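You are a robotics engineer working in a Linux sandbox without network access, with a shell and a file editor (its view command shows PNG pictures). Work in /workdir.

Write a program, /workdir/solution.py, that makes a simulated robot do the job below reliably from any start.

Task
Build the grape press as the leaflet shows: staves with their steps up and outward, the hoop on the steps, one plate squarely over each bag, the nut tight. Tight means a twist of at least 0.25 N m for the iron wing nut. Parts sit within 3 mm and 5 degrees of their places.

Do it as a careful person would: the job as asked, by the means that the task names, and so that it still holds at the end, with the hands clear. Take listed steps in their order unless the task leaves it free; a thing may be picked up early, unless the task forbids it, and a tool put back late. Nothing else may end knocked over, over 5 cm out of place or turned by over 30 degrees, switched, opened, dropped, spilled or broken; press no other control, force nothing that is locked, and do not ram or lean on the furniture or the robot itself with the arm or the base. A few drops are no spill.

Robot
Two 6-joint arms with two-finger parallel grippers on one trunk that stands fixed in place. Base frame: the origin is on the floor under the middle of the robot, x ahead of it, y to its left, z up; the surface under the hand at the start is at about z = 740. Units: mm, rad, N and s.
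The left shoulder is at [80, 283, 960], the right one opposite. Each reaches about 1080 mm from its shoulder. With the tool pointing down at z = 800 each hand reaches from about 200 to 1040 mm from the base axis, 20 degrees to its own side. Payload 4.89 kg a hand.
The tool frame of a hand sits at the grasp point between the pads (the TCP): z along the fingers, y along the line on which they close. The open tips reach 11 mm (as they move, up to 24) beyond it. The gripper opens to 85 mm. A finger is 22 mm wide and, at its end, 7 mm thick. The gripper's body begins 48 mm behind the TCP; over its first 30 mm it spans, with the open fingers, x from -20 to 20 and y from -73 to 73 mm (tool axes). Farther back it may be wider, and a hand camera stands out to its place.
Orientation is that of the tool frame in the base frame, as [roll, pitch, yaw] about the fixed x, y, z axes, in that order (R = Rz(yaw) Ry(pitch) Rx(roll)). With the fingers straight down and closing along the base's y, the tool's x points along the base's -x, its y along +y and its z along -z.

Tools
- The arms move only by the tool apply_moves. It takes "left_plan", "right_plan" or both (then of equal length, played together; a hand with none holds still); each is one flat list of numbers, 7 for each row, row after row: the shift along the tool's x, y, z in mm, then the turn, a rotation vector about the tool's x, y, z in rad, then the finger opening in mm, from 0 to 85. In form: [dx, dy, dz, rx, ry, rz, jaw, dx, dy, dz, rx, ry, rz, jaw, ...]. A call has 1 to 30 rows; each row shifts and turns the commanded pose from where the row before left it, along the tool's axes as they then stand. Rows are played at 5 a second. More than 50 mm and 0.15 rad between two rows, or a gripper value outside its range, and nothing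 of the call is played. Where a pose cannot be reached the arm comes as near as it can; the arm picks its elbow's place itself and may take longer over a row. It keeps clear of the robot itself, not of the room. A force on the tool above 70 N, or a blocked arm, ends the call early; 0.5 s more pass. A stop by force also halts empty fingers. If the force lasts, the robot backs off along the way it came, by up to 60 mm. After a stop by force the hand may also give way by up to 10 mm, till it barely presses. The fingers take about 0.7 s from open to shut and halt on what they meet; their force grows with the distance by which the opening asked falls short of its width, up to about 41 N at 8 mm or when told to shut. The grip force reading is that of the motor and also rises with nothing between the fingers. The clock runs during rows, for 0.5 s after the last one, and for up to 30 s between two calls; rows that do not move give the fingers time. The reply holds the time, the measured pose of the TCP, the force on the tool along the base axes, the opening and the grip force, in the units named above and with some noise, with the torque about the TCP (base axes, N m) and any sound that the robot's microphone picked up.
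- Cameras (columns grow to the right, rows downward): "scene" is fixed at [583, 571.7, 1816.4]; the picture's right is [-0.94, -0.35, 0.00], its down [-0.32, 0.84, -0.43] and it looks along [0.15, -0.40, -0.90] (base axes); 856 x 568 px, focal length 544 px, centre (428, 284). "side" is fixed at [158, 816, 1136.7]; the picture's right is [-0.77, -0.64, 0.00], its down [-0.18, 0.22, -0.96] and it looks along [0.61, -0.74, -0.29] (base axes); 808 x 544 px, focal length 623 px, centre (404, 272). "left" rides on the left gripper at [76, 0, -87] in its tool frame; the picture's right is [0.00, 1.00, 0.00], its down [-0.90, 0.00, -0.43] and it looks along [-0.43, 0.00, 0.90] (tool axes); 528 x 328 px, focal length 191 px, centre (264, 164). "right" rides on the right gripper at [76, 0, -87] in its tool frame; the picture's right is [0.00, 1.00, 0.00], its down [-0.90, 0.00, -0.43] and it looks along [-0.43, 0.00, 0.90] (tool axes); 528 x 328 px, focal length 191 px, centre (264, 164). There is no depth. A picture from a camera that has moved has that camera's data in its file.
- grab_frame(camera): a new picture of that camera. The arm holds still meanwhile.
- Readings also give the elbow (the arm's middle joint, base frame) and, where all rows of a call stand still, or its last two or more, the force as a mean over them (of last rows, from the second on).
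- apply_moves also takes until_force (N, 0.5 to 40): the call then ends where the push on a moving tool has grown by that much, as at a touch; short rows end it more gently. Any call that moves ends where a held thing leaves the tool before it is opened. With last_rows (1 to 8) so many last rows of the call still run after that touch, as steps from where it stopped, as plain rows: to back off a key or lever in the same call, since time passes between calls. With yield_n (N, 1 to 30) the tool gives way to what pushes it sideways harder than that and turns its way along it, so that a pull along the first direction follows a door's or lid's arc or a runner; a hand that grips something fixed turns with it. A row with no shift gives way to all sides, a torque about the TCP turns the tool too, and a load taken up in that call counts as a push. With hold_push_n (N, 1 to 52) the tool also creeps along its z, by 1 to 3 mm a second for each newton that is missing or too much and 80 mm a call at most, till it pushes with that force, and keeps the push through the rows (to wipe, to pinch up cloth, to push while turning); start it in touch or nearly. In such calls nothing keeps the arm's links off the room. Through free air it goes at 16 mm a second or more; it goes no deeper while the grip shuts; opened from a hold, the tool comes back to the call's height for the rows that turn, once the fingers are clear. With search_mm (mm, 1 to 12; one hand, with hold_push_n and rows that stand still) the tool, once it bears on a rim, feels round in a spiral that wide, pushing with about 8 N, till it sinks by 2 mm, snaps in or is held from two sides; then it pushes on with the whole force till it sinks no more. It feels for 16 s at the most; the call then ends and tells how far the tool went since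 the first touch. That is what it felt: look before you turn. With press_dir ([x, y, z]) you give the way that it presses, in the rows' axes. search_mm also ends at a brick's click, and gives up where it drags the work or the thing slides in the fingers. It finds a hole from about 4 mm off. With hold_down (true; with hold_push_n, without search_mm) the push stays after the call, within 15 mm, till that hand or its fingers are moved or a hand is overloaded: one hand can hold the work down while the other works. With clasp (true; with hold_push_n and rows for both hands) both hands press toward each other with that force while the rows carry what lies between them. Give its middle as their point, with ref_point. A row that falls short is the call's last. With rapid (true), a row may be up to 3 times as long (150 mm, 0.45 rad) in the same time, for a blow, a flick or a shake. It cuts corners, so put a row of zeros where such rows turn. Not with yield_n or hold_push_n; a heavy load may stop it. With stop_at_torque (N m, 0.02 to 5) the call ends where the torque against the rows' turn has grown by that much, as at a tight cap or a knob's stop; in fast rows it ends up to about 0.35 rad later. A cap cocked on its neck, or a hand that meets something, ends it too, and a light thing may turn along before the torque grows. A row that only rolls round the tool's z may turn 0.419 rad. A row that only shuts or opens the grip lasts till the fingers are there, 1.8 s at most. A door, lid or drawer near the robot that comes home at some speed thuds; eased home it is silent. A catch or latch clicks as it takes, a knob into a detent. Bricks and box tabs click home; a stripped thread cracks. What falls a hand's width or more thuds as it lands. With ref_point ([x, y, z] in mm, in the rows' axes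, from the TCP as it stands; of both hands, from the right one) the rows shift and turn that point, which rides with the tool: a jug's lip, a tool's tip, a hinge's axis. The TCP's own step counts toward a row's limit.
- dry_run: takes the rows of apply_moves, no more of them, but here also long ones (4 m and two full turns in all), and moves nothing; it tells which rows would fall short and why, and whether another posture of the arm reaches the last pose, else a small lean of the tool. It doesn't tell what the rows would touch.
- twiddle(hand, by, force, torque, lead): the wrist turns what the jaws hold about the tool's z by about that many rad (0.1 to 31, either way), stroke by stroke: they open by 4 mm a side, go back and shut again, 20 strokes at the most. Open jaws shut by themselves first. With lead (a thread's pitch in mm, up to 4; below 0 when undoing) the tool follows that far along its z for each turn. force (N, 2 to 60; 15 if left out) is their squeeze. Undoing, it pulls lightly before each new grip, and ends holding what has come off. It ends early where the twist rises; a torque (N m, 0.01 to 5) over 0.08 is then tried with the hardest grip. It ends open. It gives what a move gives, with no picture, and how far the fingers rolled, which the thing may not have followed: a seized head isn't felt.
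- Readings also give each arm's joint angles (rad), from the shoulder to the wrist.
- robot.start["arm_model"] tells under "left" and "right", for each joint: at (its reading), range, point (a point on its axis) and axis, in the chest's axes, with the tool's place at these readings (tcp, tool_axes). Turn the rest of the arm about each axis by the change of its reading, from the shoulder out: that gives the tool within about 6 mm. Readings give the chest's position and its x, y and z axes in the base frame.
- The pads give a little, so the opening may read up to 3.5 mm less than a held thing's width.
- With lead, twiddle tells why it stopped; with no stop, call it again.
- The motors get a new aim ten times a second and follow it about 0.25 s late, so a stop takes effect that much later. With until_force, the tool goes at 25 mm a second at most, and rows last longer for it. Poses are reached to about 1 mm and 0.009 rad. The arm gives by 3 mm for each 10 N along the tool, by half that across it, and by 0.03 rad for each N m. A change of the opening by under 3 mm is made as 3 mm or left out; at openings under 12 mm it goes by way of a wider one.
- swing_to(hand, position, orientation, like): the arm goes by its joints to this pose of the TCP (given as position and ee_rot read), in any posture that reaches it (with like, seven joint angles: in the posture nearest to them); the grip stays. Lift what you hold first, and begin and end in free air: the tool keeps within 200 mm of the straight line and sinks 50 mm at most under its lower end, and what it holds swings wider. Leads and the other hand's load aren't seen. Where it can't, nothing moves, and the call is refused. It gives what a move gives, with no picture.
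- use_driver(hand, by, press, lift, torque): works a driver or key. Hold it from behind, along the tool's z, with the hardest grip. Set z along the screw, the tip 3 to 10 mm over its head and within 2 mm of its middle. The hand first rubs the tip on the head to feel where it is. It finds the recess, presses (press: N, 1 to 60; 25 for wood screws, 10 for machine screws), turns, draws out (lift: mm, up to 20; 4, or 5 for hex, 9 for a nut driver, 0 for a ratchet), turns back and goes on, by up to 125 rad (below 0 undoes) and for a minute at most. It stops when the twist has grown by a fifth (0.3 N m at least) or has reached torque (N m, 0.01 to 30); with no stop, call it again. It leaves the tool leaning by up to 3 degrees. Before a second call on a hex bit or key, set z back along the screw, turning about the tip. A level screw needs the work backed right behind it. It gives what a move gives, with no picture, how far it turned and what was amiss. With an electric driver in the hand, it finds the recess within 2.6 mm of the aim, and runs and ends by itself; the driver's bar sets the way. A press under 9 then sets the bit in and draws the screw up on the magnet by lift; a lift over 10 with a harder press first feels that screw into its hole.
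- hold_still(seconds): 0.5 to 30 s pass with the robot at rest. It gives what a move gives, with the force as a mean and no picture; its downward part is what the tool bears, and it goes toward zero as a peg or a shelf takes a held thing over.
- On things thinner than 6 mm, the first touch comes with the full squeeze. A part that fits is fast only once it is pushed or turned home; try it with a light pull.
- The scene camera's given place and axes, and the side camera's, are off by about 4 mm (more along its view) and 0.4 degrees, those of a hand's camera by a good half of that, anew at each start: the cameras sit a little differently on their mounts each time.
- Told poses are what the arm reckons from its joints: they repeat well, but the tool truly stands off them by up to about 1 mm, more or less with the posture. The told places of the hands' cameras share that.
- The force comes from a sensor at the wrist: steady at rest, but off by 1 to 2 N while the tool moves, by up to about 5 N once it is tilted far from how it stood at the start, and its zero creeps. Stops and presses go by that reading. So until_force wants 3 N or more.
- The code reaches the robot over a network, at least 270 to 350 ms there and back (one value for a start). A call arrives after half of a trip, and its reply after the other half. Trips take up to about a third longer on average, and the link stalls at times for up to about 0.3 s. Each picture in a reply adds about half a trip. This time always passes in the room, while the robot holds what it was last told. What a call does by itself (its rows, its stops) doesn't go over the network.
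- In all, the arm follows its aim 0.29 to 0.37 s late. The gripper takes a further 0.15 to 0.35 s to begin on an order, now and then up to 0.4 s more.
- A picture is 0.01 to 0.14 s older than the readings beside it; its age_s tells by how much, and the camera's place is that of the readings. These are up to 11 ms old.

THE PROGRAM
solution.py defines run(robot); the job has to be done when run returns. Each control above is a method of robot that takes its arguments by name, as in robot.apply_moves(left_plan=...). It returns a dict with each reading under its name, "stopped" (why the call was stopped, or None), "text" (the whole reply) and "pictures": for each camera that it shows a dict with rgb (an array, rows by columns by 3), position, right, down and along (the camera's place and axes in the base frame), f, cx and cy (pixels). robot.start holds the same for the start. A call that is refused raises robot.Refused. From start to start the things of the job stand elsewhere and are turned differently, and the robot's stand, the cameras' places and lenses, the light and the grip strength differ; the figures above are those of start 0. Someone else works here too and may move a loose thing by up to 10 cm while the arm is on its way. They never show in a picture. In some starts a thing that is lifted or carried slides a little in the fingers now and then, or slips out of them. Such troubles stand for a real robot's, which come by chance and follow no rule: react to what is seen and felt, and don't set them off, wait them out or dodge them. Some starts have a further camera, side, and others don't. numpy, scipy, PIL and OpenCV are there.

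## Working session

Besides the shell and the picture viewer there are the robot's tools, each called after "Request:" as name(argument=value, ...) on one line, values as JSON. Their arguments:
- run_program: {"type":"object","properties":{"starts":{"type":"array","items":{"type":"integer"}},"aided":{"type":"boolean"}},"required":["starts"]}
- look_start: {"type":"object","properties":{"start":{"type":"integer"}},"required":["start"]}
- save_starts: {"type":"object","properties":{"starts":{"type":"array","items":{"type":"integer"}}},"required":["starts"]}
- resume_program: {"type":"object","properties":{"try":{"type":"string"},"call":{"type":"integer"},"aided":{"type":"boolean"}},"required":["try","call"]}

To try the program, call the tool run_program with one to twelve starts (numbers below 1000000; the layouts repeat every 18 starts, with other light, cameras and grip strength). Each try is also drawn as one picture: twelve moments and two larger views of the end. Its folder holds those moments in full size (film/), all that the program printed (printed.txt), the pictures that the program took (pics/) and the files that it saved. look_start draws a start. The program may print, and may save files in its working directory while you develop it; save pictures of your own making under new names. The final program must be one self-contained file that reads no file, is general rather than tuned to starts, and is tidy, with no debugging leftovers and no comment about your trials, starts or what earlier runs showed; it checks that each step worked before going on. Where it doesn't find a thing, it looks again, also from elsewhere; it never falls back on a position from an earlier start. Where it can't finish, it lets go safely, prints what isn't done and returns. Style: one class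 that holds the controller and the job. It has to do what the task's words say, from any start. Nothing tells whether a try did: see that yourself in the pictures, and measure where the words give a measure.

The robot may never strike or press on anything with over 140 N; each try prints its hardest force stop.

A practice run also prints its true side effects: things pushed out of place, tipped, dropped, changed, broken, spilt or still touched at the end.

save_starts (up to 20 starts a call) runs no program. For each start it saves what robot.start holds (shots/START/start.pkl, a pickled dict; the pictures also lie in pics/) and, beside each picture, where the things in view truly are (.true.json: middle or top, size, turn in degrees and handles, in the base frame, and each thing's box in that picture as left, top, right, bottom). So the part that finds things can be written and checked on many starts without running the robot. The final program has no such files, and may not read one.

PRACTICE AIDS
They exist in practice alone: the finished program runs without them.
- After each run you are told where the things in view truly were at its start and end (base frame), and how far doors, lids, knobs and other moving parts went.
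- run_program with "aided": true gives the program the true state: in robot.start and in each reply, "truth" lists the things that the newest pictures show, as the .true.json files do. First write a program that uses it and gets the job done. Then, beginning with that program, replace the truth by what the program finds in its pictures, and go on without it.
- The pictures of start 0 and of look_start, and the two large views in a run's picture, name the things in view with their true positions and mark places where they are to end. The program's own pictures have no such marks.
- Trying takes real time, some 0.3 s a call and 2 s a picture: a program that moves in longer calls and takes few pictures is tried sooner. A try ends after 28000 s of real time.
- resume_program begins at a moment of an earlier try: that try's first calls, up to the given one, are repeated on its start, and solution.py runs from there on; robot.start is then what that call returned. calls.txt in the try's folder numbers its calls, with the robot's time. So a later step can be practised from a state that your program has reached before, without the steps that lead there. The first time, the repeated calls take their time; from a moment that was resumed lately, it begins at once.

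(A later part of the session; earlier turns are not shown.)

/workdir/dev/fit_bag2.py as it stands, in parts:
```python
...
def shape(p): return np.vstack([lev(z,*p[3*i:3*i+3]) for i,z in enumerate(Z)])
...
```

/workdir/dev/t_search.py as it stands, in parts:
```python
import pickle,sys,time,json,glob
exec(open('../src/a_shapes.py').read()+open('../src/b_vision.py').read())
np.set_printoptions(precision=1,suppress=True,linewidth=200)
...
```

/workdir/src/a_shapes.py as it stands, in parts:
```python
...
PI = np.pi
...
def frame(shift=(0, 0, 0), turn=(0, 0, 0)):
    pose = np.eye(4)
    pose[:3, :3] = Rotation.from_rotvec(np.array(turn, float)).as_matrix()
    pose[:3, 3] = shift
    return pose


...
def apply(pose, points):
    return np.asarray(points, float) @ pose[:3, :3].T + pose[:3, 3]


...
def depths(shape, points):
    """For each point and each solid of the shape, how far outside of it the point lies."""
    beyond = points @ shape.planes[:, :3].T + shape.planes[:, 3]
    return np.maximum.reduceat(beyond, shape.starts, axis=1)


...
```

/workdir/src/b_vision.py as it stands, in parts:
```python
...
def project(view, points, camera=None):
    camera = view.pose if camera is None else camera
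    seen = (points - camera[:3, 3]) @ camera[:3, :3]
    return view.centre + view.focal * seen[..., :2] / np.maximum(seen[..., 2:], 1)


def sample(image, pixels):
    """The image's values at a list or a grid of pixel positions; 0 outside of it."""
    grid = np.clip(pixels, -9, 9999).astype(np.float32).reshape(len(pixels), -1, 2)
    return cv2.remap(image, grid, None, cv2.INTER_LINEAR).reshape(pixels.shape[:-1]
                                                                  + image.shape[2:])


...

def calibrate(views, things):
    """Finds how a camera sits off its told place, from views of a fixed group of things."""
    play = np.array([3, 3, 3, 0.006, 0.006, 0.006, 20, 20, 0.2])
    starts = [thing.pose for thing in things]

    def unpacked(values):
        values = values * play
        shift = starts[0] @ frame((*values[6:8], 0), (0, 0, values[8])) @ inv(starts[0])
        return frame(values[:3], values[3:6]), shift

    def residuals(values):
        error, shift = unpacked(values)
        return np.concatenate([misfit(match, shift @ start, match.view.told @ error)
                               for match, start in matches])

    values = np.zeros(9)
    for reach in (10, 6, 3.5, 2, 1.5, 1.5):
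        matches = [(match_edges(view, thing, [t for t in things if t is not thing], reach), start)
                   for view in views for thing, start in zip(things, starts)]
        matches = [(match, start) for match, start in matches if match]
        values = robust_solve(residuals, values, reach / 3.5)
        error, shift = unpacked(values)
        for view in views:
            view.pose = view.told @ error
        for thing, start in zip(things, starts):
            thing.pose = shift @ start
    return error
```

```bash
cd /workdir && cp -r src src_v1 && python - <<'E'
import re
p='src/b_vision.py';s=open(p).read()
new='''def surprise(view, colours, things):
    """How deep the known things lie in each pixel, and how much it speaks for another thing
    of these colours: it counts against it where they are missing, and not at all where a
    known thing has them.
    """
    depth = np.full((len(colours) + 1, view.free.size), 1e4, np.float32)
    for thing in things:
        points = apply(thing.pose, thing.shape.cloud)
        away = ((points - view.pose[:3, 3]) @ view.pose[:3, 2]).astype(np.float32)
        x, y = project(view, points).round().astype(int).T
        shown = (away > 5) & (x >= 0) & (y >= 0) & (y < len(view.free)) & (x < len(view.free.T))
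        for layer, colour in zip(depth, (*colours, None)):
            if colour in (None, *thing.shape.colours) or thing.kind == "leaflet":
                np.minimum.at(layer, (y * len(view.free.T) + x)[shown], away[shown])
    *coloured, front = (cv2.erode(layer.reshape(view.free.shape), np.ones((size, size)))
                        for layer, size in zip(depth, [5] * len(colours) + [3]))
    present = np.minimum(sum(view.maps[colour] for colour in colours), 1)
    news = sum(view.maps[colour] * (layer > np.minimum(front + 15, 9e3))
               for colour, layer in zip(colours, coloured))
    return front, np.minimum(news, 1) + present - 1


def hunt(views, shape, things, low, high, cell, count=14):
    """The likeliest poses of a shape that lies anyhow in a box, as (score, pose), best first."""
    ticks = [np.arange(a, b, cell, np.float32) for a, b in zip(low, high)]
    grid = np.stack(np.meshgrid(*ticks, indexing="ij"), axis=-1)
    points, votes, weights = grid.reshape(len(grid), -1, 3), 0, 0.7
    for view in views:
        front, news = surprise(view, sorted(set(shape.colours)), things)
        away = (points - view.pose[:3, 3]) @ view.pose[:3, 2]
        front, news, free = sample(np.dstack([front, news, view.free]), project(view, points)).T
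        weight = free.T * (away < front.T + 4) * np.minimum(1, 2 * view.focal / np.abs(away))
        votes, weights = votes + weight * news.T, weights + weight
    volume = np.pad((votes / weights).reshape(grid.shape[:3]), 1, constant_values=-1)

    def cells(places):
        index = ((places - np.float32(low)) / cell + 1.5).astype(np.int32)
        return tuple(np.clip(index[..., i], 0, volume.shape[i] - 1) for i in range(3))

    for thing in things:
        volume[cells(apply(thing.pose, thing.shape.cloud))] = -0.5
    chance = np.random.default_rng(0)
    odds = np.maximum(volume[1:-1, 1:-1, 1:-1].ravel() - 0.15, 1e-3).astype(float) ** 3
    cloud = chance.permutation(shape.cloud - shape.middle).astype(np.float32)
    total = 60000
    lying = Rotation.create_group("O")[chance.integers(24, size=total)]
    turns = (Rotation.from_rotvec(chance.normal(size=(total, 3)) * chance.random((total, 1)) ** 2)
             * Rotation.from_euler("z", chance.uniform(-PI, PI, (total, 1))) * lying)
    middles = (grid.reshape(-1, 3)[chance.choice(len(odds), total, p=odds / odds.sum())]
               - turns.apply(cloud[chance.integers(len(cloud), size=total)]))

    def merit(turns, middles, size):
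        spread = cloud[:size] @ turns.as_matrix().transpose(0, 2, 1).astype(np.float32)
        return volume[cells(spread + middles[:, None].astype(np.float32))].mean(axis=1)

    for keep, size, step in ((3000, 40, 7), (1200, 100, 4), (500, 250, 2.5), (300, 400, 1.2)):
        scores = merit(turns, middles, size)
        best = np.argsort(-scores)[:keep]
        quats, middles, scores = turns[best].as_quat(), middles[best], scores[best]
        for _ in range(25):
            nudge = chance.normal(size=(2, keep, 3)) * chance.random((2, keep, 1)) * step
            turns = Rotation.from_rotvec(nudge[0] * 2 / shape.radius) * Rotation.from_quat(quats)
            tried = merit(turns, middles + nudge[1], size)
            better = tried > scores
            quats[better], scores[better] = turns[better].as_quat(), tried[better]
            middles[better] += nudge[1][better]
        turns = Rotation.from_quat(quats)
    found = []
    for index in np.argsort(-scores):
        pose = frame(middles[index], turns[int(index)].as_rotvec()) @ frame(-shape.middle)
        if len(found) < count and all(
                (depths(shape, apply(inv(other) @ pose, shape.cloud[::29])).min(axis=1) > 3).mean()
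                > 0.03 for _, other in found):
            found.append((float(scores[index]), pose))
    return found


def calibrate('''
s=s.replace('def calibrate(',new)
open(p,'w').write(s)
E
grep -n "==== STEP\|^MOVE" runs/011_start2/printed.txt | cut -c1-150 | paste - - | cut -c1-200; ls runs/011_start2 | head -30 | tr '\n' ' '
```

```text
31:==== STEP bag after call 30	32:MOVE bag right [ 462.95 -243.61  740.  ] [649.89  99.91 785.  ] w 43 grip [ 39.7  -28.62  40.83] [-0.    0.59 -0.81] cam [-0.    0.81  0.59] cost 3
55:==== STEP bag after call 47	56:MOVE bag left [446.57 132.26 740.  ] [649.89  99.91 785.  ] w 43 grip [39.7  28.62 40.83] [-0.   -0.59 -0.81] cam [-0.   -0.81  0.59] cost 3.9 True
81:==== STEP stave after call 66	82:MOVE stave right [739.66 -40.71 746.  ] [723.79  80.13 785.  ] w 8 grip [ -3.    -0.   103.75] [ 0.  0. -1.] cam [-0. -1. -0.] cost 0.58 True
106:==== STEP stave after call 84	107:MOVE stave left [691.94 299.59 746.  ] [723.78 119.73 785.  ] w 8 grip [ -3.     0.   103.75] [ 0. -0. -1.] cam [-0.  1. -0.] cost 0.7 True
130:==== STEP stave after call 101	131:MOVE stave right [694.55 -45.95 746.  ] [704.    45.83 785.  ] w 8 grip [ -3.    -0.   103.75] [ 0.  0. -1.] cam [-0. -1. -0.] cost 0.68 True
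153:==== STEP stave after call 117	154:MOVE stave left [737.9  297.84 746.  ] [703.97 154.01 785.  ] w 8 grip [ -3.     0.   103.75] [ 0. -0. -1.] cam [-0.  1. -0.] cost 0.56 True
176:==== STEP stave after call 133	177:MOVE stave right [648.44 -50.97 746.  ] [669.71  26.02 785.  ] w 8 grip [ -3.    -0.   103.75] [ 0.  0. -1.] cam [-0. -1. -0.] cost 0.65 True
199:==== STEP stave after call 149	200:MOVE stave left [784.12 295.23 746.  ] [669.67 173.8  785.  ] w 8 grip [ -3.     0.   103.75] [ 0. -0. -1.] cam [-0.  1. -0.] cost 0.43 True
222:==== STEP stave after call 165	223:MOVE stave right [511.32 -66.34 746.  ] [630.11  26.01 785.  ] w 8 grip [ -3.    -0.   103.75] [ 0.  0. -1.] cam [-0. -1. -0.] cost 0.51 True
246:==== STEP stave after call 182	247:MOVE stave left [554.49 305.99 746.  ] [630.07 173.79 785.  ] w 8 grip [ -3.    -0.   103.75] [ 0.  0. -1.] cam [-0. -1. -0.] cost 0.5 True
269:==== STEP stave after call 198	270:MOVE stave right [556.88 -61.3  746.  ] [595.81  45.8  785.  ] w 8 grip [ -3.    -0.   103.75] [ 0.  0. -1.] cam [-0. -1. -0.] cost 0.48 True
292:==== STEP stave after call 214	293:MOVE stave right [602.78 -56.3  746.  ] [595.78 153.99 785.  ] w 8 grip [ -3.     0.   103.75] [ 0. -0. -1.] cam [-0.  1. -0.] cost 0.41 True
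315:==== STEP stave after call 230	316:MOVE stave left [600.08 304.09 746.  ] [576.    80.09 785.  ] w 8 grip [ -3.    -0.   103.75] [ 0.  0. -1.] cam [-0. -1. -0.] cost 0.49 True
338:==== STEP stave after call 246	339:MOVE stave left [646.   301.77 746.  ] [575.99 119.69 785.  ] w 8 grip [ -3.    -0.   103.75] [ 0.  0. -1.] cam [-0. -1. -0.] cost 0.35 True
362:==== STEP hoop after call 263	363:MOVE hoop left [730.11 470.51 740.  ] [649.89  99.91 863.  ] w 5 grip [   0.   -100.43   27.48] [-0.    0.21 -0.98] cam [-0.    0.98  0.21] cost 1
386:==== STEP plate after call 280	387:MOVE plate right [ 697.07 -218.93  740.  ] [649.89  99.91 835.  ] w 16 grip [ 34.2  -18.63  52.61] [ 0.    0.41 -0.91] cam [-0.   -0.91 -0.41] cos
409:==== STEP plate after call 296	410:MOVE plate right [901.04 -16.4  740.  ] [649.89  99.91 835.  ] w 16 grip [34.2  18.63 52.61] [ 0.   -0.41 -0.91] cam [-0.    0.91 -0.41] cost 2.68
433:==== STEP block after call 313	434:MOVE block right [ 875.92 -230.72  740.  ] [649.89  99.91 872.5 ] w 39 grip [ 0.   0.  35.5] [-0. -0. -1.] cam [ 0.87  0.5  -0.  ] cost 0.34 True
calls.txt film film.png log.pkl look_0032.pkl look_0041.pkl look_0047.pkl look_0050.pkl look_0060.pkl look_0066.pkl look_0070.pkl look_0078.pkl look_0084.pkl look_0087.pkl look_0095.pkl look_0101.pkl look_0104.pkl look_0111.pkl look_0117.pkl look_0120.pkl look_0127.pkl look_0133.pkl look_0136.pkl look_0143.pkl look_0149.pkl look_0152.pkl look_0159.pkl look_0165.pkl look_0168.pkl look_0176.pkl 
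```

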